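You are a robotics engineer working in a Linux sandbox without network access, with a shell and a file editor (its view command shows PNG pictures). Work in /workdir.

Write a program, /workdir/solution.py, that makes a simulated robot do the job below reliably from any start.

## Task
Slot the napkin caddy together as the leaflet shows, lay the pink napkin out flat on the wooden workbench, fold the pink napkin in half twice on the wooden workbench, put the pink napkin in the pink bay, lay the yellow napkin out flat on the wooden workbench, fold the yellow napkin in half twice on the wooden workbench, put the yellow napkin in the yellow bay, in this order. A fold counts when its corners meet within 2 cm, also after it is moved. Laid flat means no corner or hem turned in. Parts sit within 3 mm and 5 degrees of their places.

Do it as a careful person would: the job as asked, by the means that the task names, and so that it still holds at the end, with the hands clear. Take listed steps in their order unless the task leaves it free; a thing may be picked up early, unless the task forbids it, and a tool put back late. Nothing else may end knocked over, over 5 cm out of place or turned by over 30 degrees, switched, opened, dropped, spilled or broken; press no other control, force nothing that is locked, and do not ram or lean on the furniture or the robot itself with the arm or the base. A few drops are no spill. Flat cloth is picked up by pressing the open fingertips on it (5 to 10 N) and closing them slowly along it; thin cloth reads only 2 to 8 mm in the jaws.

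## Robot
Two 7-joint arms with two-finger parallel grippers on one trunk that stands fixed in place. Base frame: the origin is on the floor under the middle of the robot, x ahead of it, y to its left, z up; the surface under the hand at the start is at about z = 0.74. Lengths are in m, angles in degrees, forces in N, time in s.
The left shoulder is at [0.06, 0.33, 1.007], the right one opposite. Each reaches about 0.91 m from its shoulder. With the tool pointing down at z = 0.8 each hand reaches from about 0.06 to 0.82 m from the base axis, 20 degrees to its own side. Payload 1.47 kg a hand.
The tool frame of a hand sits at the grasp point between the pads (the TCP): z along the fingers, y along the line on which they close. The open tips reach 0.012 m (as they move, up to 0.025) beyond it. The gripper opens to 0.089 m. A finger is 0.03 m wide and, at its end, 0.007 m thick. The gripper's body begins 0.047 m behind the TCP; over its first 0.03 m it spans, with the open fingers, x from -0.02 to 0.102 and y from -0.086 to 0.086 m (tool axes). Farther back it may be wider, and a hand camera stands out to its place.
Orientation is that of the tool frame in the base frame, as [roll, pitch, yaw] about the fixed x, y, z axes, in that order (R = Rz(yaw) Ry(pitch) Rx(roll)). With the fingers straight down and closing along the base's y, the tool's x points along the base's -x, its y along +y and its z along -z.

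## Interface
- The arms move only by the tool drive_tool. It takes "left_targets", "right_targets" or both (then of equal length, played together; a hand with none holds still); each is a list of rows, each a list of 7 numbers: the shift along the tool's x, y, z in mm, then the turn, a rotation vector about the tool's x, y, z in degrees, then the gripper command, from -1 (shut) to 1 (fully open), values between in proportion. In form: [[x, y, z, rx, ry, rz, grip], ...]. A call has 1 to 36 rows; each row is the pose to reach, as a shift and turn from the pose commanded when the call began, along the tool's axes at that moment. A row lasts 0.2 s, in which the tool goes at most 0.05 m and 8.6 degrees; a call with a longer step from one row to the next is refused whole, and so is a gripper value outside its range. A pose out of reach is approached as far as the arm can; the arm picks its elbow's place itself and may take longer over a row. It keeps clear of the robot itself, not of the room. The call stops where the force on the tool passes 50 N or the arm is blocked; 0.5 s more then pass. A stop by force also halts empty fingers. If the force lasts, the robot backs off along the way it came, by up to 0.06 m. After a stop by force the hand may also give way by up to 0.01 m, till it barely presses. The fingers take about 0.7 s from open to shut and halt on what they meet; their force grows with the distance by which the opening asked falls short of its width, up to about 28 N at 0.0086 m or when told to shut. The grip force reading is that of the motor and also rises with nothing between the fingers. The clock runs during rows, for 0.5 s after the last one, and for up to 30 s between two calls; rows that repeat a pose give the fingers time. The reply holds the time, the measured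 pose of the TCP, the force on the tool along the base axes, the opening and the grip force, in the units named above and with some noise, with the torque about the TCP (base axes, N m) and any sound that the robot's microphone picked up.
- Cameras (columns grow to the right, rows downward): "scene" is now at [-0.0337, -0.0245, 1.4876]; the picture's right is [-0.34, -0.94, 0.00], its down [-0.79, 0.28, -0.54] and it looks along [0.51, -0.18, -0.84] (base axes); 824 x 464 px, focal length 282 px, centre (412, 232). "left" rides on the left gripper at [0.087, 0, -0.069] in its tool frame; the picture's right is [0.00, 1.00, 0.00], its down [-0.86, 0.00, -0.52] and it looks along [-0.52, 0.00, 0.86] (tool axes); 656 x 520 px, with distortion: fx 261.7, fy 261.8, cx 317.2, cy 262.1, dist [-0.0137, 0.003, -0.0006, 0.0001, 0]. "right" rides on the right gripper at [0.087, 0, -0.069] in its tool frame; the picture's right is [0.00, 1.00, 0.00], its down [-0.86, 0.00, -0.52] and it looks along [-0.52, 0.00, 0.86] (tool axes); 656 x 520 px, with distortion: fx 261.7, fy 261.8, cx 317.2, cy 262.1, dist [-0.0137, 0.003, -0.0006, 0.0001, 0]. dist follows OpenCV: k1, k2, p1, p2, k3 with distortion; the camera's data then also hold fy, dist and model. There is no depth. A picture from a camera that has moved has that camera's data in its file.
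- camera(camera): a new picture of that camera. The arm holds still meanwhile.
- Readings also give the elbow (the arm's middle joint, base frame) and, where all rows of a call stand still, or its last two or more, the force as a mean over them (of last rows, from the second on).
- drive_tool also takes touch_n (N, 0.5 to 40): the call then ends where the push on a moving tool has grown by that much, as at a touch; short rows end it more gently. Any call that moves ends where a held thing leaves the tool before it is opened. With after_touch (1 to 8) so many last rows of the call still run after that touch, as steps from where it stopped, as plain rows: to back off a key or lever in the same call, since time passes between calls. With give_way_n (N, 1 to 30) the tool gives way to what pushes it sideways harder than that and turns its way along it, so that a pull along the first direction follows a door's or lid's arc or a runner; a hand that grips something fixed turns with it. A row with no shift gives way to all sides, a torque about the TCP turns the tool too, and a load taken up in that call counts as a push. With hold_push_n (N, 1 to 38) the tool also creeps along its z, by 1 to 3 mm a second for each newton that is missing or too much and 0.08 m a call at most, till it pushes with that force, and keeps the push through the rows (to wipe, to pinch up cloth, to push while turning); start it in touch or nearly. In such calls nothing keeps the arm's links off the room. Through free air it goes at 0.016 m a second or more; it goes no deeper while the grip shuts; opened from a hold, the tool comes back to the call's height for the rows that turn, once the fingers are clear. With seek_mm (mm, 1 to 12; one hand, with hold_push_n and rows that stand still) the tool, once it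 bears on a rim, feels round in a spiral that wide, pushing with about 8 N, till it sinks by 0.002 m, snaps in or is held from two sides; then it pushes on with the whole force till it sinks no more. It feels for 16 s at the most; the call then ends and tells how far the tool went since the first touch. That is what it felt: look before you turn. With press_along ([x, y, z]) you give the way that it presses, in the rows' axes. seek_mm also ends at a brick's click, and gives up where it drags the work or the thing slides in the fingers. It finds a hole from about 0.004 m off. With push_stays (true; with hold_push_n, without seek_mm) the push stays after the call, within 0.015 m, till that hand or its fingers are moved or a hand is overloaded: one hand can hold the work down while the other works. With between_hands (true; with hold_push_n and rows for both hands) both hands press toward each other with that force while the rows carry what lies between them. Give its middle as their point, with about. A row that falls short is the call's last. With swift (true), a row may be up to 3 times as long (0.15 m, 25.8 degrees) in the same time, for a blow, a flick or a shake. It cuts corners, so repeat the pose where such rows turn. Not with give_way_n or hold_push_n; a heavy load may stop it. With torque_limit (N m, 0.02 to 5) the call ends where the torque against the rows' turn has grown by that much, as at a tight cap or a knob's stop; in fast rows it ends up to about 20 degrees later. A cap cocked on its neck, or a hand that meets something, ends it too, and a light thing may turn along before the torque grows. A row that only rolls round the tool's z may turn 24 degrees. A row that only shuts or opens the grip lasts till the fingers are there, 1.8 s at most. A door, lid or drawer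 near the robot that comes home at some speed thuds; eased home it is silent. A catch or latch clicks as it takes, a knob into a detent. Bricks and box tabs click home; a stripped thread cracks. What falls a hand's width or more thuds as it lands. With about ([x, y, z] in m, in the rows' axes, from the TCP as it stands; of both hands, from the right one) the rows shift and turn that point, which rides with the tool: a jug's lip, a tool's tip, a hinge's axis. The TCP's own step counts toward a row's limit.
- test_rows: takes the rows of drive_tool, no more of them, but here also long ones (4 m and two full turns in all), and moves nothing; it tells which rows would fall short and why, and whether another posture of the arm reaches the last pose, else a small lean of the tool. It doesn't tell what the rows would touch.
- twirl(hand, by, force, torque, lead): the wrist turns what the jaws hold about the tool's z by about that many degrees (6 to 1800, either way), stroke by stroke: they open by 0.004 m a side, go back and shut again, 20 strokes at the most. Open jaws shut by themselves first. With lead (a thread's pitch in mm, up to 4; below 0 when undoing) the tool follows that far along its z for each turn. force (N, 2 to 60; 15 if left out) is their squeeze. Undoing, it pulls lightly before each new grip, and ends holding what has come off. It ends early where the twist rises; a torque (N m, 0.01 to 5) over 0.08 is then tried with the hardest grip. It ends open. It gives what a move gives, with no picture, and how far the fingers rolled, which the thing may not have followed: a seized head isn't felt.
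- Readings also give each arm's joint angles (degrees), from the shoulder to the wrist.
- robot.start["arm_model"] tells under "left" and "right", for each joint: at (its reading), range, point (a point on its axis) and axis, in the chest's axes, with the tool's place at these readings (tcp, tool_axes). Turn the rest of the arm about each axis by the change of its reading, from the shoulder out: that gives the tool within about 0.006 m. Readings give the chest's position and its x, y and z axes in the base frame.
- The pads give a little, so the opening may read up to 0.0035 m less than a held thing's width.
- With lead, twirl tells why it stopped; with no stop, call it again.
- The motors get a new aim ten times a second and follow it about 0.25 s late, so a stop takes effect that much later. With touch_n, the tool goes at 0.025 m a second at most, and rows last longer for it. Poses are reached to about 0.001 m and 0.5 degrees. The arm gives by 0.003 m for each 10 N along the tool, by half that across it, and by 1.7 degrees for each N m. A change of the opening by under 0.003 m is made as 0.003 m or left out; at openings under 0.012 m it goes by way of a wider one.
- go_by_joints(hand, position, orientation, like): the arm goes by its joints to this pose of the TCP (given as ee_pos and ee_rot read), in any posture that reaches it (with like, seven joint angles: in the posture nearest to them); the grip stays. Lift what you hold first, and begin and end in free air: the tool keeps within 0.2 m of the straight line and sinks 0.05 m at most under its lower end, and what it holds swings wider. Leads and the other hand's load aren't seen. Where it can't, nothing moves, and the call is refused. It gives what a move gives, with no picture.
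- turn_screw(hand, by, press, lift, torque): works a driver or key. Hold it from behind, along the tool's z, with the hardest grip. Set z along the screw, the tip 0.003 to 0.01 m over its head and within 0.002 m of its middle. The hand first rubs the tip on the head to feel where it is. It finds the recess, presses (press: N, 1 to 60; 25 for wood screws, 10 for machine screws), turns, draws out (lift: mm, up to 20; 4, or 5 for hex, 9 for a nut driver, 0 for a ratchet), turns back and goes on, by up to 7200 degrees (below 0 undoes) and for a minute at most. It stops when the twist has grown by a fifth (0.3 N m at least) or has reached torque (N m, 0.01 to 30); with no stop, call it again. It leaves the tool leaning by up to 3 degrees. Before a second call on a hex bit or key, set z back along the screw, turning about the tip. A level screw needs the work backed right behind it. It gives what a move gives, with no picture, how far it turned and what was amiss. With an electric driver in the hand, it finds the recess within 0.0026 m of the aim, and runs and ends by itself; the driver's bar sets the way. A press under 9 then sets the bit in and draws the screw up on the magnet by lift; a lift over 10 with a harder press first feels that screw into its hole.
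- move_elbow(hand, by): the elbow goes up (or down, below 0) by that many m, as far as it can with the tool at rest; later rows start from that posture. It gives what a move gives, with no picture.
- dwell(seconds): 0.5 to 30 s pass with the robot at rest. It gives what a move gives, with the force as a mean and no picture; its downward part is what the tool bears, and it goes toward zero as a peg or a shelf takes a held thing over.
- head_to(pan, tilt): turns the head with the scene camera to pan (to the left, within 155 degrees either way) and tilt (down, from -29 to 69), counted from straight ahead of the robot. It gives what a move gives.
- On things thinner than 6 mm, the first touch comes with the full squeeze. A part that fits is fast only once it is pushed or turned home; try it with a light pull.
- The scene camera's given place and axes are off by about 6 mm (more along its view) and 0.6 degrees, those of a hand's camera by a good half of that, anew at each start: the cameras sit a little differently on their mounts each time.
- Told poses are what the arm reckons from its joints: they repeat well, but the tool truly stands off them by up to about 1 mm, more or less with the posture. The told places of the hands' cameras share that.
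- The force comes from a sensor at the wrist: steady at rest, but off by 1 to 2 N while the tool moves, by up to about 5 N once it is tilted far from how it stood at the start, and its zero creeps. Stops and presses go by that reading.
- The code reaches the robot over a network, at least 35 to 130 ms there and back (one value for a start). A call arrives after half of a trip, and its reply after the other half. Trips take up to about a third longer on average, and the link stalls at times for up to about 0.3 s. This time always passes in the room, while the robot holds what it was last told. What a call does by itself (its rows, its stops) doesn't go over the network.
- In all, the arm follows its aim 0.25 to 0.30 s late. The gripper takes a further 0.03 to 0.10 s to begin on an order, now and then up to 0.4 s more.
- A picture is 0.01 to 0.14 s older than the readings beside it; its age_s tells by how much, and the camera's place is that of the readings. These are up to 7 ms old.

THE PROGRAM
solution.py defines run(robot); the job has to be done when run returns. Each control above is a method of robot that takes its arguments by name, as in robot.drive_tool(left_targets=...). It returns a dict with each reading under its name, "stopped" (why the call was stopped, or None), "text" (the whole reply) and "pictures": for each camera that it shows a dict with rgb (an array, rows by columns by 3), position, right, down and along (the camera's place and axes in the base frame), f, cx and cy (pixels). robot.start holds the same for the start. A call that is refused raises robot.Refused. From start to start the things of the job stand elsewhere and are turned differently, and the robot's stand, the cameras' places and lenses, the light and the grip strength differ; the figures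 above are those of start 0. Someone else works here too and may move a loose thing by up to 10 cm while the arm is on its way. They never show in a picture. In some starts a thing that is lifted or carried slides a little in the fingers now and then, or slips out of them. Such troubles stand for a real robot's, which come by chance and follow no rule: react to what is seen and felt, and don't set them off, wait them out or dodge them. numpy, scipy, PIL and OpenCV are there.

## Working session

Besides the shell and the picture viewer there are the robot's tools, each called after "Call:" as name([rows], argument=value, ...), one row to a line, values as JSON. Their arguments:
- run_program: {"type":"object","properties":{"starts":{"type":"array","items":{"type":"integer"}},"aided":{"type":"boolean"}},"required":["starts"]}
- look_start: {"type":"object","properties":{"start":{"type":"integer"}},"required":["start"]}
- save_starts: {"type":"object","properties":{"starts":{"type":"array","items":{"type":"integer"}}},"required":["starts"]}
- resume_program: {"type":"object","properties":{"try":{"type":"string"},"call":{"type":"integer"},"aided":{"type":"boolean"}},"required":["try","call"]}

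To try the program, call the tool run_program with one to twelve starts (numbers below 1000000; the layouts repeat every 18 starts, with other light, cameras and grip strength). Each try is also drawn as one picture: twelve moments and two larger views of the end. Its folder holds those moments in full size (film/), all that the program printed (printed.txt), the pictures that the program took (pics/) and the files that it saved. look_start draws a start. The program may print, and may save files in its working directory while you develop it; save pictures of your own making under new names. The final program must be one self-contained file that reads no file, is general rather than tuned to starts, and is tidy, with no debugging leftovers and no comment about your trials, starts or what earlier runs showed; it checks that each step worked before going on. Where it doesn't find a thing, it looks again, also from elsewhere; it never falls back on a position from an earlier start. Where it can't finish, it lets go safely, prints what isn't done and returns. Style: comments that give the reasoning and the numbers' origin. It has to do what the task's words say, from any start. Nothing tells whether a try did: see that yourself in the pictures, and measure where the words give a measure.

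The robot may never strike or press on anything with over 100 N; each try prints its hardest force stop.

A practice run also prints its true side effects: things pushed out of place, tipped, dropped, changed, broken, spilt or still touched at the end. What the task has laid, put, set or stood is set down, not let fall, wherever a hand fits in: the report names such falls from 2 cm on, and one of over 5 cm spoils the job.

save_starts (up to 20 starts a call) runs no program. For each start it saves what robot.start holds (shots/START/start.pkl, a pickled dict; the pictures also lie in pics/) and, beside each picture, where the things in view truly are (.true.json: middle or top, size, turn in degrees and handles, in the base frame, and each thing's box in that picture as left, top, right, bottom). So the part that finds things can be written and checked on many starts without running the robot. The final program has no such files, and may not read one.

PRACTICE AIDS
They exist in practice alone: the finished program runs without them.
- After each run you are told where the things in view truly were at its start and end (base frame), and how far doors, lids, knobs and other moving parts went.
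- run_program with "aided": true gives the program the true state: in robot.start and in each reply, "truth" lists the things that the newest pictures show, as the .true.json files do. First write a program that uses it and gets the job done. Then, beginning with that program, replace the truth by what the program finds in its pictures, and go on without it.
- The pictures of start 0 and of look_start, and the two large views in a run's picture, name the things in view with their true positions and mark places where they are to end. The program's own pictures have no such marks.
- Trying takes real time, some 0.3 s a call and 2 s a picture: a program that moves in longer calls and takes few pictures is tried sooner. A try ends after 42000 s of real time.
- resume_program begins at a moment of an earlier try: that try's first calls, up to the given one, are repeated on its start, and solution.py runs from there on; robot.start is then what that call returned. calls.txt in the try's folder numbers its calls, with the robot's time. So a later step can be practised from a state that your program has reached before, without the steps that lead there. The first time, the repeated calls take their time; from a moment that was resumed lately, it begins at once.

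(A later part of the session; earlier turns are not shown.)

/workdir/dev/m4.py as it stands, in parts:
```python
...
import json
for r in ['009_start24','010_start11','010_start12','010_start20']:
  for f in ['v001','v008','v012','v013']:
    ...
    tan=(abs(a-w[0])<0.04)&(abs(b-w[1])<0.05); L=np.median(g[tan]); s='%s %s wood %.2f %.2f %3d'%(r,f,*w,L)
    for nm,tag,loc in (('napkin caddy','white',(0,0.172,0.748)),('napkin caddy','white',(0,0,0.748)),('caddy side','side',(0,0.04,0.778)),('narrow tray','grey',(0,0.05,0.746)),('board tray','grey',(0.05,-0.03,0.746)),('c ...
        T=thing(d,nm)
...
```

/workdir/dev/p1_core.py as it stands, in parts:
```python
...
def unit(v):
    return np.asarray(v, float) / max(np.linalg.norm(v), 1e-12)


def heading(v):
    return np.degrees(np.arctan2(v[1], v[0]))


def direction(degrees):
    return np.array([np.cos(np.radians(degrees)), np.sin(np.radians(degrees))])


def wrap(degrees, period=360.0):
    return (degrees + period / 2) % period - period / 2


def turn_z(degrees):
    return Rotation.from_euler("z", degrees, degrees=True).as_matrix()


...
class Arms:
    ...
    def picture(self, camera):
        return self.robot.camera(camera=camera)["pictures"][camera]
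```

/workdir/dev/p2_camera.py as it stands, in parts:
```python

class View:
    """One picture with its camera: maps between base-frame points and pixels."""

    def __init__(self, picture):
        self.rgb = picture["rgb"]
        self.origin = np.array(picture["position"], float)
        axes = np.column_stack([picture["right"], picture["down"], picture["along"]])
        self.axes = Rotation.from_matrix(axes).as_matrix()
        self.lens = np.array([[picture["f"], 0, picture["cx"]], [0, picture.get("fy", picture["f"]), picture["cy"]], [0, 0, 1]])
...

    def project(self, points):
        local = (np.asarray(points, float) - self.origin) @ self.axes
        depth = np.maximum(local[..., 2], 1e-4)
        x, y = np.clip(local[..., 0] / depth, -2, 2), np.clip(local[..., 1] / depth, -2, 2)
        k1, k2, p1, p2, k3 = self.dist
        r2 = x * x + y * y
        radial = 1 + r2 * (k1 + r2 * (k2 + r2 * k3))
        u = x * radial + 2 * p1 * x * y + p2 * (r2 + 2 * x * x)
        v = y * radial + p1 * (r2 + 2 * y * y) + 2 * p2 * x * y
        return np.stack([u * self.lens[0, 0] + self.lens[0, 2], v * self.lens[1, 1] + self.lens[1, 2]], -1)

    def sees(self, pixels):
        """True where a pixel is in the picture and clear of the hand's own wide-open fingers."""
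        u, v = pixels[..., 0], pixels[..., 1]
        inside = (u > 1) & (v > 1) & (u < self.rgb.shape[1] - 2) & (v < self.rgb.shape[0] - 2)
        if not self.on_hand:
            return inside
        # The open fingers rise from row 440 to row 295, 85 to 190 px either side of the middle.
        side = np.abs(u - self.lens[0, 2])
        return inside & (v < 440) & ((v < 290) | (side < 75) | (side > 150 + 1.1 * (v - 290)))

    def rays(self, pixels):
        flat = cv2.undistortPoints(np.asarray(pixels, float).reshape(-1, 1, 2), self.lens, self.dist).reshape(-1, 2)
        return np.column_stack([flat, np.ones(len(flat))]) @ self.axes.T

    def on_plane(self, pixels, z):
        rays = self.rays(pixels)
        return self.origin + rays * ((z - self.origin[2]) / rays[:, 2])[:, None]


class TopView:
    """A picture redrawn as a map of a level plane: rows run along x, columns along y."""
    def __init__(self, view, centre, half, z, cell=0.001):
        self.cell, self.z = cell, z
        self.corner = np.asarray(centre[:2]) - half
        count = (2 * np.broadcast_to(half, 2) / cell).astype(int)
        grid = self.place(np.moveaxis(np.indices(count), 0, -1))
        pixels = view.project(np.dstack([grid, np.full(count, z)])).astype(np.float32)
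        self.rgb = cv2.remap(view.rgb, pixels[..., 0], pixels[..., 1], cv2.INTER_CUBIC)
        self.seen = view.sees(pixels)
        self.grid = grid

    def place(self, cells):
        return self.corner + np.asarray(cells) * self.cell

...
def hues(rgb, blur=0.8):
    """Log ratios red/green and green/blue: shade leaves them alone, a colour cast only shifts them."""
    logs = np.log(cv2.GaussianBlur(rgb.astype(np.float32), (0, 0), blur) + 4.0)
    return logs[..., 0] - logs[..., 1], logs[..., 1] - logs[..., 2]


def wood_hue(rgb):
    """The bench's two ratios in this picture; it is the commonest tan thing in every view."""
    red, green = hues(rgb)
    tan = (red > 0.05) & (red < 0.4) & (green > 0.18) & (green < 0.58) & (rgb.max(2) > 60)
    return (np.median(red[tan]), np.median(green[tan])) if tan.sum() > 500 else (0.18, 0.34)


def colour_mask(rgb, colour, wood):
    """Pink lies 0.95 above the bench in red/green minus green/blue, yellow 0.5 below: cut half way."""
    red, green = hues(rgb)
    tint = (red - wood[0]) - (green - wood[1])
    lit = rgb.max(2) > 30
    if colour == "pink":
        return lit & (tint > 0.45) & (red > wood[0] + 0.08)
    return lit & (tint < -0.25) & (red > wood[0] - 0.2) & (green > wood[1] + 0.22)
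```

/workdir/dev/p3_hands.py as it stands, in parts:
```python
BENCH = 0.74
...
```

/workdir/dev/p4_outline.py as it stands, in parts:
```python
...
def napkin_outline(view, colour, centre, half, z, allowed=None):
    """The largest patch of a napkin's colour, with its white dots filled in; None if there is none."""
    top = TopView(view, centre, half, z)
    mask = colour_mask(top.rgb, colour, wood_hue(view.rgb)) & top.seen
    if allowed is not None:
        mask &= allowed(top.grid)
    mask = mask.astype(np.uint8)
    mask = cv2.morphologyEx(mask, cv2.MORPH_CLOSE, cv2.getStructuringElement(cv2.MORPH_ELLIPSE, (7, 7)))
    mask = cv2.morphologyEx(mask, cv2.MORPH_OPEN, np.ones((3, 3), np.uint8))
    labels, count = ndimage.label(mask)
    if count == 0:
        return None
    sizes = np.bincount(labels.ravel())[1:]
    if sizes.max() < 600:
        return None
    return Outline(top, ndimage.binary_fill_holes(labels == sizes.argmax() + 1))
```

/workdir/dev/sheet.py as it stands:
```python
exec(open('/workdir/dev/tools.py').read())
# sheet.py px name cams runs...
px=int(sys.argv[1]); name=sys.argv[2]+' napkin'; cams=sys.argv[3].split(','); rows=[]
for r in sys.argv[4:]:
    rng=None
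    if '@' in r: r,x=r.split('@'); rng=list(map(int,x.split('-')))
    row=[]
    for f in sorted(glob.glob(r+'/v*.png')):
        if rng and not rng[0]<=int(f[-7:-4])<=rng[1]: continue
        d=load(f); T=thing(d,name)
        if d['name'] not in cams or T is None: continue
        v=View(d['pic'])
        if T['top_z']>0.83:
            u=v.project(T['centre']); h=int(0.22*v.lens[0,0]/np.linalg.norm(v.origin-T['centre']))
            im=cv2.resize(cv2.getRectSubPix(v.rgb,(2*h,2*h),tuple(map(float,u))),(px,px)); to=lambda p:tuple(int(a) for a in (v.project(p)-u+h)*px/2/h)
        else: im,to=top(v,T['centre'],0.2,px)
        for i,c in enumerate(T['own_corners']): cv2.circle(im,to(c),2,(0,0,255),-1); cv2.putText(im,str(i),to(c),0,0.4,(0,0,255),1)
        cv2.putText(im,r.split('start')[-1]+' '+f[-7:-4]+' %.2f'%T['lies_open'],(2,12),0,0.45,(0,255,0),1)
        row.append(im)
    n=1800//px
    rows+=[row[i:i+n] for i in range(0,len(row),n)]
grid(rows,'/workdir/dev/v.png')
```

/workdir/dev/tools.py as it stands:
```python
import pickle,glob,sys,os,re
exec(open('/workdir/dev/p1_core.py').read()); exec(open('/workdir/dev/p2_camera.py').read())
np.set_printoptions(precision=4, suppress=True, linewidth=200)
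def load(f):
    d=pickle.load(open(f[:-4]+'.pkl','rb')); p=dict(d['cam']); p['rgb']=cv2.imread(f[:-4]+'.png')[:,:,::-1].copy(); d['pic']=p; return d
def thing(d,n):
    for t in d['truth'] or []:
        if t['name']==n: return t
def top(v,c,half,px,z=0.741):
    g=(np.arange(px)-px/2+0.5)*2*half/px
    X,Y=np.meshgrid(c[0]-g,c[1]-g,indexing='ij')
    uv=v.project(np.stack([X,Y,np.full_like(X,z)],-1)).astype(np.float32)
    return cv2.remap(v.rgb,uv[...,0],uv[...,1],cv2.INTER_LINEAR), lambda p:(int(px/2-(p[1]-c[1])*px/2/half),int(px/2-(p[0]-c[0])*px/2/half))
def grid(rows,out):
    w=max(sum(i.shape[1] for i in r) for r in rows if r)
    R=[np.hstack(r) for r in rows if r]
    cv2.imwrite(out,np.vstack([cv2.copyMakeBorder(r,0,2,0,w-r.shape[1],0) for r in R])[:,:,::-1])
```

```bash
cd /workdir && git init -q . 2>/dev/null; mv dev/p4_outline.py dev/p6_outline.py; python3 - <<'E'
s=open('/workdir/dev/p2_camera.py').read()
a=s.index('class View:'); b=s.index('    def project(')
s=s[:a]+'''class Frame:
    """A rigid placement: an origin and three axes (columns) in the base frame."""

    def __init__(self, origin, axes):
        self.origin, self.axes = np.array(origin, float), axes

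    @classmethod
    def level(cls, xy, z, yaw):
        return cls([xy[0], xy[1], z], turn_z(yaw))

    @property
    def xy(self):
        return self.origin[:2]

    @property
    def yaw(self):
        return heading(self.axes[:, 0])

    def out(self, local):
        return self.origin + np.asarray(local, float) @ self.axes.T

    def into(self, points):
        return (np.asarray(points, float) - self.origin) @ self.axes

    def nudged(self, six):
        """Shifted (mm) and turned (degrees) along and about its own axes."""
        return Frame(self.out(np.asarray(six[:3]) / 1000), self.axes @ Rotation.from_rotvec(six[3:], degrees=True).as_matrix())

    def carried(self, before, after):
        """Where this frame gets to if it rides on something that goes from before to after."""
        return Frame(after.out(before.into(self.origin)), after.axes @ before.axes.T @ self.axes)


class View:
    """One picture with its camera: maps between base-frame points and pixels."""

    def __init__(self, picture, camera="scene", mount=np.zeros(6)):
        self.rgb, self.camera = picture["rgb"], camera
        axes = np.column_stack([picture["right"], picture["down"], picture["along"]])
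        self.told = Frame(picture["position"], Rotation.from_matrix(axes).as_matrix())
        self.frame = self.told.nudged(mount)
        self.lens = np.array([[picture["f"], 0, picture["cx"]], [0, picture.get("fy", picture["f"]), picture["cy"]], [0, 0, 1]])
        self.dist = np.array(picture.get("dist", np.zeros(5)), float)
        self.smooth = cv2.GaussianBlur(self.rgb.astype(np.float32), (0, 0), 0.7)
        self.wood = wood_hue(self.rgb)

'''+s[b:]
s=s.replace("local = (np.asarray(points, float) - self.origin) @ self.axes\n        depth","local = self.frame.into(points)\n        depth")
s=s.replace("if not self.on_hand:",'if self.camera == "scene":')
s=s.replace("@ self.axes.T\n\n    def on_plane","@ self.frame.axes.T\n\n    def on_plane")
s=s.replace("return self.origin + rays * ((z - self.origin[2]) / rays[:, 2])[:, None]","return self.frame.origin + rays * ((z - self.frame.origin[2]) / rays[:, 2])[:, None]")
s=s.replace("        self.seen = view.sees(pixels)\n","        self.seen = view.sees(pixels)\n        self.wood = view.wood\n")
a=s.index('def wood_hue')
s=s[:a]+'''def wood_hue(rgb):
    """The bench's two ratios and its brightness in this picture; it is the commonest tan thing in view."""
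    red, green = hues(rgb)
    tan = (red > 0.05) & (red < 0.4) & (green > 0.18) & (green < 0.58) & (rgb.max(2) > 60)
    if tan.sum() < 500:
        return 0.2, 0.37, 130.0
    return np.median(red[tan]), np.median(green[tan]), np.median(rgb[..., 1][tan])


def colour_masks(rgb, wood):
    """Sorts pixels by their ratios, counted from the bench's: pink is at (+0.4, -0.55), yellow at
    (0, +0.5), teal at (-1, -0.3), white and grey at (-0.18, -0.31). The cuts lie half way."""
    red, green = hues(rgb)
    red, green, light = red - wood[0], green - wood[1], rgb[..., 1] / wood[2]
    lit = rgb.max(2) > 30
    plain = lit & (np.abs(red + 0.18) < 0.13) & (np.abs(green + 0.33) < 0.17)
    return {"pink": lit & (red - green > 0.45) & (red > 0.08),
            "yellow": lit & (red - green < -0.25) & (red > -0.2) & (green > 0.22),
            "teal": lit & (red < -0.55) & (green < 0),
            "wood": lit & (np.abs(red) < 0.13) & (np.abs(green) < 0.17),
            "white": plain & (light > 0.95),
            "grey": plain & (light <= 0.95)}
'''
open('/workdir/dev/p2_camera.py','w').write(s)
s=open('/workdir/dev/p6_outline.py').read()
s=s.replace("colour_mask(top.rgb, colour, wood_hue(view.rgb))","colour_masks(top.rgb, top.wood)[colour]")
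open('/workdir/dev/p6_outline.py','w').write(s)
s=open('/workdir/dev/tools.py').read()
s=s.replace("d['pic']=p; return d","d['pic']=p; d['view']=View(p,d['name']); return d")
open('/workdir/dev/tools.py','w').write(s)
s=open('/workdir/dev/sheet.py').read()
s=s.replace("View(d['pic'])","d['view']").replace("v.origin","v.frame.origin")
open('/workdir/dev/sheet.py','w').write(s)
E
cat > dev/p4_shapes.py <<'E'


# Sizes of the caddy's parts and trays, measured on close pictures. Each thing's frame lies in the
# middle of its underside, with x along its length; the base's x points from the pink bay to the yellow.
BASE_Z = BENCH + 0.008      # top of the base, on which the parts end up
TRAY_Z = BENCH + 0.006      # floors of the trays
BAY_X = 0.0835              # bay middles, dowels and holes lie this far from the middle
SIDE_Y = 0.087              # a side's middle plane, from the base's axis
END_X = 0.167               # the end grooves
BOARD_PITCH = 0.06          # spacing of the boards in their tray

# Weights of red, green and blue that make a thing brighter than what lies round it.
CONTRAST = {"pink": (1, -1, 0), "yellow": (0.5, 0.5, -1), "white": (0, 0.5, 0.5), "grey": (-1, 0, 1),
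            "teal": (-1, 1, 0), "wood on pink": (-1, 2, -1), "wood on yellow": (-0.5, -0.5, 1)}


def box(x, y, half_x, half_y):
    return np.array([x, y]) + np.array([[-1, -1], [1, -1], [1, 1], [-1, 1]]) * [half_x, half_y]


def edge(corners, height, contrast, spacing=0.004, closed=True):
    """Rows of (point, tangent, contrast weights) along a line that has the thing on its left."""
    ends = np.roll(corners, -1, 0) if closed else corners[1:]
    rows = []
    for a, b in zip(corners, ends):
        count = max(1, int(np.linalg.norm(b - a) / spacing))
        for t in (np.arange(count) + 1) / (count + 1):
            x, y = a + t * (b - a)
            rows.append([x, y, height(x) if callable(height) else height, *unit(b - a), 0, *CONTRAST[contrast]])
    return np.array(rows)


class Shape:
    """How a thing looks from above: coloured patches to search for, and edges to measure by."""

    def __init__(self, name, z, edges, patches=(), top=0.0, height=0.0, thickness=0.0):
        self.name, self.z, self.edges = name, z, np.vstack(edges)
        self.patches, self.top = patches, top
        self.height, self.thickness = height, thickness


def side_shape():
    """A side with its grooves toward +y: 362 x 12 x 32 mm, grooves 9 x 7 mm, holes of 6.8 mm."""
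    inner = [[x + dx, y] for x in (END_X, 0, -END_X) for dx, y in ((0.0045, 0.006), (0.0045, -0.001), (-0.0045, -0.001), (-0.0045, 0.006))]
    outline = np.array([[-0.181, -0.006], [0.181, -0.006], [0.181, 0.006], *inner, [-0.181, 0.006]])
    holes = [[x, 0] + 0.00345 * direction(np.arange(360, 0, -22.5)).T for x in (-BAY_X, BAY_X)]
    grooves = [edge(np.array(inner[k:k + 4]), 0.032, "white", 0.0015, closed=False) for k in (0, 4, 8)]
    patches = [(("white",), box(0, 0, 0.18, 0.005), 1.0), (("white",), box(0, 0.022, 0.17, 0.005), -0.3),
               (("grey", "wood"), box(0, 0.022, 0.17, 0.005), 0.0), (("white",), box(0, -0.022, 0.17, 0.005), -0.3),
               (("white",), box(0.195, 0, 0.01, 0.005), -0.2), (("white",), box(-0.195, 0, 0.01, 0.005), -0.2),
               (("pink", "yellow"), box(0, 0, 0.17, 0.02), -2.0)]
    return Shape("side", TRAY_Z, [edge(outline, 0.032, "white"), *grooves, *(edge(h, 0.032, "white") for h in holes)],
                 patches, top=0.032, height=0.032, thickness=0.012)


def board_shape(name, height, contrast):
    """A board of 175 x 8 mm whose top is an elliptic arch that drops by 24 mm to the ends."""
    def arch(x):
        return height - 0.024 * (1 - np.sqrt(max(1 - (x / 0.0875) ** 2, 0)))
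    faces = [edge(np.array([[-0.082, -0.004], [0.082, -0.004]]) * s, arch, contrast, 0.003, closed=False) for s in (1, -1)]
    ends = [edge(np.array([[0.0875, -0.003], [0.0875, 0.003]]) * s, height - 0.024, contrast, 0.0006, closed=False) for s in (1, -1)]
    return Shape(name, TRAY_Z, faces + ends, height=height, thickness=0.008)


BASE = Shape("caddy", BASE_Z,
             [edge(box(-BAY_X, 0, 0.078, 0.081), 0, "pink"), edge(box(BAY_X, 0, 0.078, 0.081), 0, "yellow")],
             [(("pink",), box(-BAY_X, 0, 0.076, 0.079), 0.5), (("yellow",), box(BAY_X, 0, 0.076, 0.079), 0.5),
              (("pink", "yellow"), box(0, 0.095, 0.17, 0.01), -0.2), (("pink", "yellow"), box(0, -0.095, 0.17, 0.01), -0.2)])
SIDE = side_shape()
# The tray's x runs from the first end board to the divider; the boards stand across it.
BOARD_TRAY = Shape("board tray", TRAY_Z,
                   [edge(box(0, 0, 0.084, 0.094), 0, "grey")],
                   [(("grey", "teal"), box(0, 0, 0.084, 0.094), 0.8), (("teal",), box(0.066, 0, 0.01, 0.085), 0.4),
                    (("grey",), box(-0.097, 0, 0.01, 0.1), -0.3), (("grey", "teal"), box(-0.02, 0.107, 0.07, 0.01), -0.3),
                    (("grey", "teal"), box(-0.02, -0.107, 0.07, 0.01), -0.3)])


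def search(view, shape, centre, half, cell=0.004):
    """Slides and turns a shape's patches over a top view. Returns the best level frame and its score."""
    top = TopView(view, centre, half, shape.z + shape.top, cell)
    masks = colour_masks(top.rgb, top.wood)
    layers = [(np.any([masks[c] for c in colours], 0) & top.seen).astype(np.float32) for colours, _, _ in shape.patches]
    size = int(0.22 / cell)

    def best_at(yaw):
        score = 0
        for layer, (_, corners, weight) in zip(layers, shape.patches):
            kernel = np.zeros((2 * size + 1, 2 * size + 1), np.uint8)
            cells = corners @ turn_z(yaw)[:2, :2].T / cell + size
            cv2.fillPoly(kernel, [np.round(cells[:, ::-1] * 16).astype(np.int32)], 1, shift=4)
            score = score + weight * cv2.filter2D(layer, -1, kernel.astype(np.float32) / kernel.sum(), borderType=cv2.BORDER_CONSTANT)
        where = np.unravel_index(score.argmax(), score.shape)
        return score[where], yaw, top.place(where)

    rough = max(map(best_at, np.arange(-180, 180, 6.0)), key=lambda found: found[0])
    score, yaw, xy = max(map(best_at, rough[1] + np.arange(-4, 4.5, 1.0)), key=lambda found: found[0])
    return Frame.level(xy, shape.z, yaw), score


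def edge_hits(view, shape, frame, reach):
    """Looks across each of a shape's edge points, within reach (m), for the sharpest fall in contrast.
    Returns the points that have one, the pixels where it is, and the edge's normals there."""
    points = frame.out(shape.edges[:, :3])
    pixels = view.project(points)
    along = view.project(points + 0.001 * shape.edges[:, 3:6] @ frame.axes.T) - pixels
    normals = along[:, ::-1] * [-1, 1] / (np.linalg.norm(along, axis=1, keepdims=True) + 1e-9)
    span = np.clip(reach * view.lens[0, 0] / np.linalg.norm(points - view.frame.origin, axis=1), 1.5, 29)
    steps = np.arange(-30, 30.1, 0.2)
    probe = (pixels[:, None] + steps[:, None] * normals[:, None]).astype(np.float32)
    profile = np.einsum("nsc,nc->ns", cv2.remap(view.smooth, probe[..., 0], probe[..., 1], cv2.INTER_CUBIC), shape.edges[:, 6:])
    steps, fall = steps[5:-5], profile[:, :-10] - profile[:, 10:]
    fall[np.abs(steps) > span[:, None]] = 0
    offset = steps[fall.argmax(1)]
    inside = (pixels > 3).all(1) & (pixels < [view.rgb.shape[1] - 4, min(view.rgb.shape[0] - 4, 460)]).all(1)
    good = inside & (fall.max(1) > 7) & (np.abs(offset) < span - 0.3)     # 7 grey levels: well above the grain
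    return shape.edges[good, :3], (pixels + offset[:, None] * normals)[good], normals[good]


def misses(view, frame, hits):
    points, pixels, normals = hits
    return ((view.project(frame.out(points)) - pixels) * normals).sum(1)


def fit(view, shape, frame, doubt=(20, 20, 0, 0, 0, 10), reaches=(0.008, 0.003, 0.0012)):
    """Settles a shape on its edges. doubt tells how far (mm, degrees) each of the frame's six freedoms
    may be off. Returns the frame and the edge points that lie within 0.8 px of the picture's."""
    doubt, change = np.array(doubt, float), np.zeros(6)
    for reach in reaches:
        hits = edge_hits(view, shape, frame.nudged(change * doubt), reach)

        def residual(change):
            return np.concatenate([misses(view, frame.nudged(change * doubt), hits), 0.5 * change])
        change = least_squares(residual, change, loss="cauchy", f_scale=max(0.4, 250 * reach), diff_step=None, max_nfev=40).x
    frame = frame.nudged(change * doubt)
    return frame, hits[0][np.abs(misses(view, frame, hits)) < 0.8]


def calibrate(views, base):
    """Finds how each hand's camera really sits on its mount, from several pictures of the base.
    The mounts are off by about 4 mm and 0.4 degrees; that is the prior."""
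    doubt = np.array([20, 20, 0.2, 0.03, 0.03, 10] + [4, 4, 5, 0.4, 0.4, 0.4] * 2)
    change = np.zeros(18)

    def apply(change):
        values = change * doubt
        mounts = {"left": values[6:12], "right": values[12:]}
        for view in views:
            view.frame = view.told.nudged(mounts[view.camera])
        return base.nudged(values[:6]), mounts

    hits = []
    for view in views:
        own, _ = fit(view, BASE, base, (20, 20, 5, 1, 1, 10), (0.02, 0.008, 0.003))
        hits.append(edge_hits(view, BASE, own, 0.0015))

    def residual(change):
        frame, _ = apply(change)
        return np.concatenate([misses(view, frame, h) for view, h in zip(views, hits)] + [change])
    for scale in (5.0, 0.5):
        change = least_squares(residual, change, loss="soft_l1", f_scale=scale, max_nfev=40).x
    return apply(change)
E
cat > dev/t1.py <<'E'
exec(open('/workdir/dev/tools.py').read())
for p in ('p3_hands','p4_shapes'): exec(open(f'/workdir/dev/{p}.py').read())
import time
def draw(v,shape,fr,pts):
    im=cv2.resize(v.rgb,None,fx=2,fy=2)
    for P,c in ((shape.edges[:,:3],(255,0,0)),(pts,(0,255,0))):
        for u in v.project(fr.out(P)): cv2.circle(im,tuple((u*2+0.5).round().astype(int).tolist()),1,c,-1)
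    return im
if __name__=='__main__':
  for r in ['010_start11','010_start12','010_start20']:
    D=lambda n:load(f'runs/{r}/v{n:03d}.png')
    t=time.time(); sv=D(1)['view']
    for sh in (BASE,SIDE,BOARD_TRAY):
        b,s=search(sv,sh,(0.55,-0.2),np.array([0.4,0.75]),0.005); print(r,sh.name,b.origin,b.yaw,s,time.time()-t)
        if sh is BASE: base=b
    vs=[D(n)['view'] for n in (3,4,5,6,8,9,10,11)]
    base,m=calibrate(vs,base); print(base.origin,base.yaw,m,time.time()-t)
    for v in vs:
        f,p=fit(v,BASE,base); print('  ',v.camera,(base.into(f.origin)*1000).round(2),round(f.yaw-base.yaw,3),len(p),np.std(misses(v,f,edge_hits(v,BASE,f,0.001))).round(2))
    pickle.dump((base.origin,base.yaw,m),open(f'runs/{r}/cal.pk','wb'))
E
python3 dev/t1.py
```

```text
010_start11 caddy [ 0.41  -0.29   0.748] -177.0 0.9493538 0.7244091033935547
010_start11 side [ 0.475 -0.495  0.746] -180.0 0.88512605 1.9028782844543457
010_start11 board tray [ 0.8   -0.025  0.746] -172.0 0.769575 2.7515249252319336
[ 0.3985 -0.2867  0.7471] -176.9743521242531 {'left': array([ 1.2853,  1.0536, -6.3253,  0.4495, -0.0449, -0.1847]), 'right': array([-1.5538, -1.8439, -1.1537, -0.2762,  0.168 ,  0.1979])} 3.4146299362182617
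   left [-0.06 -0.01  0.  ] -0.014 316 0.15
   left [-0.17  0.31  0.  ] 0.013 272 0.18
   left [ 0.13  0.22 -0.  ] -0.026 265 0.17
   left [ 0.09  0.01 -0.  ] 0.013 316 0.22
   right [ 0.01 -0.33  0.  ] -0.025 316 0.18
   right [-0.02 -0.09 -0.  ] -0.011 316 0.12
   right [-0.1  -0.06 -0.  ] 0.01 312 0.31
   right [ 0.06 -0.11 -0.  ] 0.032 283 0.21
010_start12 caddy [ 0.445 -0.41   0.748] -10.999999999999998 0.9048135 0.7231121063232422
010_start12 side [ 0.41  -0.645  0.746] 178.00000000000003 0.94063926 1.9184412956237793
010_start12 board tray [ 0.75  -0.18   0.746] 172.0 0.7443017 2.7666666507720947
[ 0.4479 -0.4163  0.7491] -11.681919408649229 {'left': array([ 0.4817, -0.5537, -1.3676, -0.3494,  0.4583, -0.26  ]), 'right': array([ 2.0031, -0.245 , -2.9888,  0.0334,  0.1345, -0.0384])} 3.3651421070098877
   left [0.31 0.13 0.  ] 0.051 303 0.17
   left [-0.28  0.05 -0.  ] 0.027 291 0.22
   left [-0.12  0.21 -0.  ] 0.045 233 0.19
   left [-0.16 -0.    0.  ] 0.027 235 0.27
   right [ 0.33  0.07 -0.  ] 0.009 316 0.15
   right [ 0.15 -0.35  0.  ] -0.059 316 0.18
   right [ 0.03 -0.02  0.  ] -0.01 314 0.2
   right [-0.06  0.03  0.  ] -0.058 274 0.16
010_start20 caddy [ 0.475 -0.135  0.748] 1.0 0.9370117 0.739537239074707
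010_start20 side [ 0.5   -0.35   0.746] 178.00000000000003 0.8288822 1.936272144317627
010_start20 board tray [0.81  0.085 0.746] 179.0 0.76896256 2.789729356765747
[ 0.4728 -0.1403  0.7471] -0.19106644031426115 {'left': array([ 1.1943,  1.3093,  3.1243,  0.3234, -0.1907,  0.1234]), 'right': array([-0.3706, -2.7259, -1.3176,  0.0154, -0.2245, -0.1835])} 3.364205837249756
   left [0.08 0.03 0.  ] -0.012 316 0.13
   left [0.24 0.13 0.  ] -0.012 263 0.16
   left [0.05 0.06 0.  ] -0.015 259 0.16
   left [-0.03 -0.08 -0.  ] 0.019 316 0.16
   right [-0.14 -0.02  0.  ] -0.022 316 0.14
   right [-0.03  0.03  0.  ] -0.001 316 0.1
   right [-0.03 -0.01  0.  ] 0.016 316 0.14
   right [-0.05  0.02 -0.  ] -0.005 316 0.13
```

```bash
cd /workdir && python3 - <<'E'
s=open('dev/p4_shapes.py').read()
s=s.replace('''    return Shape(name, TRAY_Z, faces + ends, height=height, thickness=0.008)
''','''    return Shape(name, TRAY_Z, faces + ends, [(("teal",), box(0, 0, 0.08, 0.02), 1.0)], 0.05, height, 0.008)
''')
s=s.replace("SIDE = side_shape()\n",'SIDE = side_shape()\nDIVIDER = board_shape("divider", 0.1, "teal")\n')
s=s.replace('''               (("grey", "wood"), box(0, 0.022, 0.17, 0.005), 0.0), (("white",), box(0, -0.022''','''               (("white",), box(0, -0.022''')
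open('dev/p4_shapes.py','w').write(s)
E
cat > dev/t2.py <<'E'
__name__='x'; exec(open('/workdir/dev/t1.py').read())
ims=[]
for r in ['010_start11','010_start12','010_start20']:
    o,yaw,m=pickle.load(open(f'runs/{r}/cal.pk','rb')); base=Frame.level(o,0.748,yaw)
    def D(n):
        d=load(f'runs/{r}/v{n:03d}.png'); v=d['view']; v.frame=v.told.nudged(m.get(v.camera,np.zeros(6))); return d
    b,s=search(D(1)['view'],DIVIDER,(0.55,-0.2),np.array([0.4,0.75]),0.005); print(r,'div',b.origin,b.yaw,s)
    for n in (13,14):
        v=D(n)['view']; t,s=search(v,BOARD_TRAY,b.xy-[0.05,0],0.25); f,p=fit(v,BOARD_TRAY,t); print(' tray',t.origin,t.yaw,s,f.origin,f.yaw,len(p))
        if n==13: ims.append(draw(v,BOARD_TRAY,f,p)[:500,350:950])
    v=D(12)['view']; t,s=search(v,SIDE,v.frame.xy,0.28,0.003)
    for k in (0,180):
        f,p=fit(v,SIDE,t.nudged([0,0,0,0,0,k])); print(' side',t.origin,s,f.origin,f.yaw,len(p),len(SIDE.edges))
    # held side
    for n in (17,18,19,20,21):
        d=D(n); v=d['view']; st=d['state']; tool=Frame(st['right_ee_pos'],Rotation.from_euler('xyz',st['right_ee_rot'],degrees=True).as_matrix())
        g=Frame(tool.out([0,0,0.036]),tool.axes@np.diag([1,-1,-1]))
        best=max((fit(v,SIDE,g.nudged([0,0,0,0,0,k]),(8,1,3,0,2,0.5)) for k in (0,180)),key=lambda x:len(x[1])); f,p=best
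        fb,pb=fit(v,BASE,base)
        print('  held',n,(tool.into(f.origin)*1000).round(2),Rotation.from_matrix(g.axes.T@f.axes).as_euler('xyz',degrees=True).round(2),len(p),'base',(base.into(fb.origin)*1000).round(2),round(fb.yaw-base.yaw,2),len(pb),'side in base',(fb.into(f.origin)*1000).round(2),round(wrap(f.yaw-fb.yaw,180),2))
        if n==19: ims.append(draw(v,SIDE,f,p)[:500,350:950]); 
    for n,sh in ((26,board_shape('e',0.06,'wood on '+('pink' if r[-2:]=='12' else 'yellow'))),(24,board_shape('e',0.06,'wood on pink')),(33,DIVIDER),(34,DIVIDER)):
        if r[-2:]=='20': continue
        d=D(n); v=d['view']; st=d['state']; tool=Frame(st['right_ee_pos'],Rotation.from_euler('xyz',st['right_ee_rot'],degrees=True).as_matrix())
        up=0.066 if n<30 else 0.104; pitch=0 if n<30 else 20
        g=Frame(tool.origin,tool.axes@np.diag([1,-1,-1])).nudged([0,0,0,0,pitch,0]).nudged([0,0,-up*1000,0,0,0])
        f,p=fit(v,sh,g,(8,1,0,0,0,0.5)); fb,pb=fit(v,BASE,base)
        print('  board',n,g.axes[2].round(3),(g.into(f.origin)*1000).round(2),round(f.yaw-g.yaw,2),len(p),'base',(base.into(fb.origin)*1000).round(2),round(fb.yaw-base.yaw,2),len(pb))
        if n in (26,33): ims.append(draw(v,sh,f,p)[100:600,350:950])
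grid([ims[i:i+4] for i in range(0,8,4)],'dev/v.png')
E
python3 dev/t2.py
```

```text
010_start11 div [ 0.7   -0.03   0.746] -102.0 1.0
 tray [ 0.64  -0.028  0.746] 2.0 0.9228719 [ 0.6392 -0.0279  0.746 ] 0.8265675203008822 79
 tray [ 0.636 -0.028  0.746] 2.0 0.9432351 [ 0.6364 -0.0288  0.746 ] 0.616579289642224 87
 side [ 0.4687 -0.4895  0.746 ] 0.91404957 [ 0.4678 -0.4903  0.746 ] -179.92399286125325 190 263
 side [ 0.4687 -0.4895  0.746 ] 0.91404957 [ 0.4678 -0.4902  0.746 ] 0.06140563176504932 239 263
  held 17 [-1.    1.32 37.03] [  -0.     -0.16 -179.8 ] 144 base [0.35 0.07 0.  ] -0.21 138 side in base [-61.44 157.04  -2.83] -2.82
  held 18 [-1.01  1.24 37.11] [  -0.     -0.13 -179.88] 131 base [0.66 0.   0.  ] -0.15 220 side in base [-61.28 157.02  45.39] -2.96
  held 19 [-1.03  1.38 37.44] [  -0.     -0.35 -179.84] 134 base [-0.49  0.26  0.  ] -0.07 156 side in base [   1.52 -106.15   25.26] 0.21
  held 20 [-1.27  1.12 37.44] [  -0.     -0.35 -179.89] 137 base [-0.35 -0.98  0.  ] 0.09 150 side in base [  0.37 -85.69  26.77] -0.0
  held 21 [-1.05  1.18 37.  ] [  -0.     -0.34 -179.88] 140 base [-0.23 -0.68  0.  ] 0.11 142 side in base [  0.39 -86.06  14.7 ] -0.01
  board 26 [ 0.002 -0.     1.   ] [ 2.8  -0.51  0.  ] 0.24 48 base [-0.17  0.7   0.  ] 0.12 156
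  board 24 [ 0.002 -0.002  1.   ] [ 0.   -0.62  0.  ] 0.06 8 base [-2.2   0.48  0.  ] 0.39 88
  board 33 [ 0.003 -0.005  1.   ] [ 0.08 -0.76 -0.  ] 0.18 68 base [-0.26  0.82  0.  ] 0.12 223
  board 34 [ 0.002 -0.003  1.   ] [-0.04 -0.36  0.  ] 0.22 66 base [-0.62  0.74  0.  ] 0.13 172
010_start12 div [ 0.65  -0.165  0.746] -99.0 1.0
 tray [ 0.614 -0.171  0.746] 0.0 0.92871827 [ 0.6123 -0.1679  0.746 ] 0.2652642062231852 65
 tray [ 0.61  -0.171  0.746] 2.0 0.9505495 [ 0.6122 -0.1681  0.746 ] 0.14586958974210426 65
 side [ 0.4119 -0.6496  0.746 ] 0.7950413 [ 0.4122 -0.6511  0.746 ] 178.82803573381918 204 263
 side [ 0.4119 -0.6496  0.746 ] 0.7950413 [ 0.4122 -0.6511  0.746 ] -1.168842864144486 250 263
  held 17 [-0.1   0.02 35.85] [  -0.     -0.08 -179.98] 140 base [-1.33  1.09  0.  ] -0.02 83 side in base [   5.39 -189.97   -1.25] 10.62
  held 18 [ 0.28  0.26 35.56] [  -0.     -0.   -179.93] 140 base [-0.89  0.84  0.  ] 0.01 133 side in base [   4.4  -189.66   45.74] 10.74
  held 19 [-0.02  0.27 35.7 ] [   0.      0.01 -179.84] 140 base [-0.09 -0.05  0.  ] 0.09 179 side in base [  1.2  106.96  27.5 ] -0.15
  held 20 [-0.09  0.15 35.56] [  -0.     -0.01 -179.94] 138 base [-0.46 -2.6   0.  ] -0.09 132 side in base [ 0.36 90.38 28.14] 0.03
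  held 21 [-0.23  0.4  35.88] [  -0.     -0.08 -179.81] 141 base [-0.3  -2.79  0.  ] 0.01 134 side in base [ 0.64 89.78 16.63] -0.04
  board 26 [-0.003  0.002  1.   ] [-8.97  0.31  0.  ] 0.22 41 base [ 1.29 -0.17  0.  ] -0.16 169
  board 24 [-0.007  0.002  1.   ] [-1.76  0.66  0.  ] -0.03 14 base [-0.59 -0.74  0.  ] 0.0 111
  board 33 [-0.005  0.003  1.   ] [0.28 0.72 0.  ] 0.49 83 base [-0.1  -0.21  0.  ] 0.06 231
  board 34 [-0.003 -0.     1.   ] [0.32 0.49 0.  ] 0.46 82 base [-0.51 -0.14  0.  ] 0.06 189
010_start20 div [0.71  0.085 0.746] -99.0 0.99233717
 tray [0.666 0.083 0.746] -6.000000000000001 0.89556825 [0.6647 0.084  0.746 ] -5.595905372020459 65
 tray [0.666 0.083 0.746] -6.000000000000001 0.91352654 [0.663  0.0827 0.746 ] -5.667086525476882 64
 side [ 0.4995 -0.3023  0.746 ] 0.77596617 [ 0.4985 -0.3005  0.746 ] 177.9043764772948 240 263
 side [ 0.4995 -0.3023  0.746 ] 0.77596617 [ 0.4982 -0.3005  0.746 ] -2.1008570285432375 210 263
  held 17 [-0.33  1.15 36.45] [  0.    -0.62 179.74] 140 base [ 0.7  -0.88  0.  ] -0.18 117 side in base [  25.41 -158.89   -3.06] -1.79
  held 18 [-0.48  1.24 36.4 ] [  0.    -0.71 179.78] 135 base [ 0.5  -0.75  0.  ] -0.16 216 side in base [  25.3  -158.58   44.9 ] -1.87
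  held 19 [-0.68  1.   36.46] [  0.    -0.72 179.71] 134 base [ 0.15 -0.33  0.  ] -0.08 163 side in base [ -0.03 106.21  27.64] -0.12
  held 20 [-0.38  0.98 36.42] [  0.    -0.79 179.75] 130 base [ 0.13 -0.11  0.  ] 0.13 150 side in base [-0.75 86.01 27.99] -0.29
  held 21 [-0.52  0.89 36.58] [  0.    -0.75 179.84] 135 base [0.32 0.67 0.  ] 0.09 144 side in base [-0.84 85.72 15.42] -0.26
```

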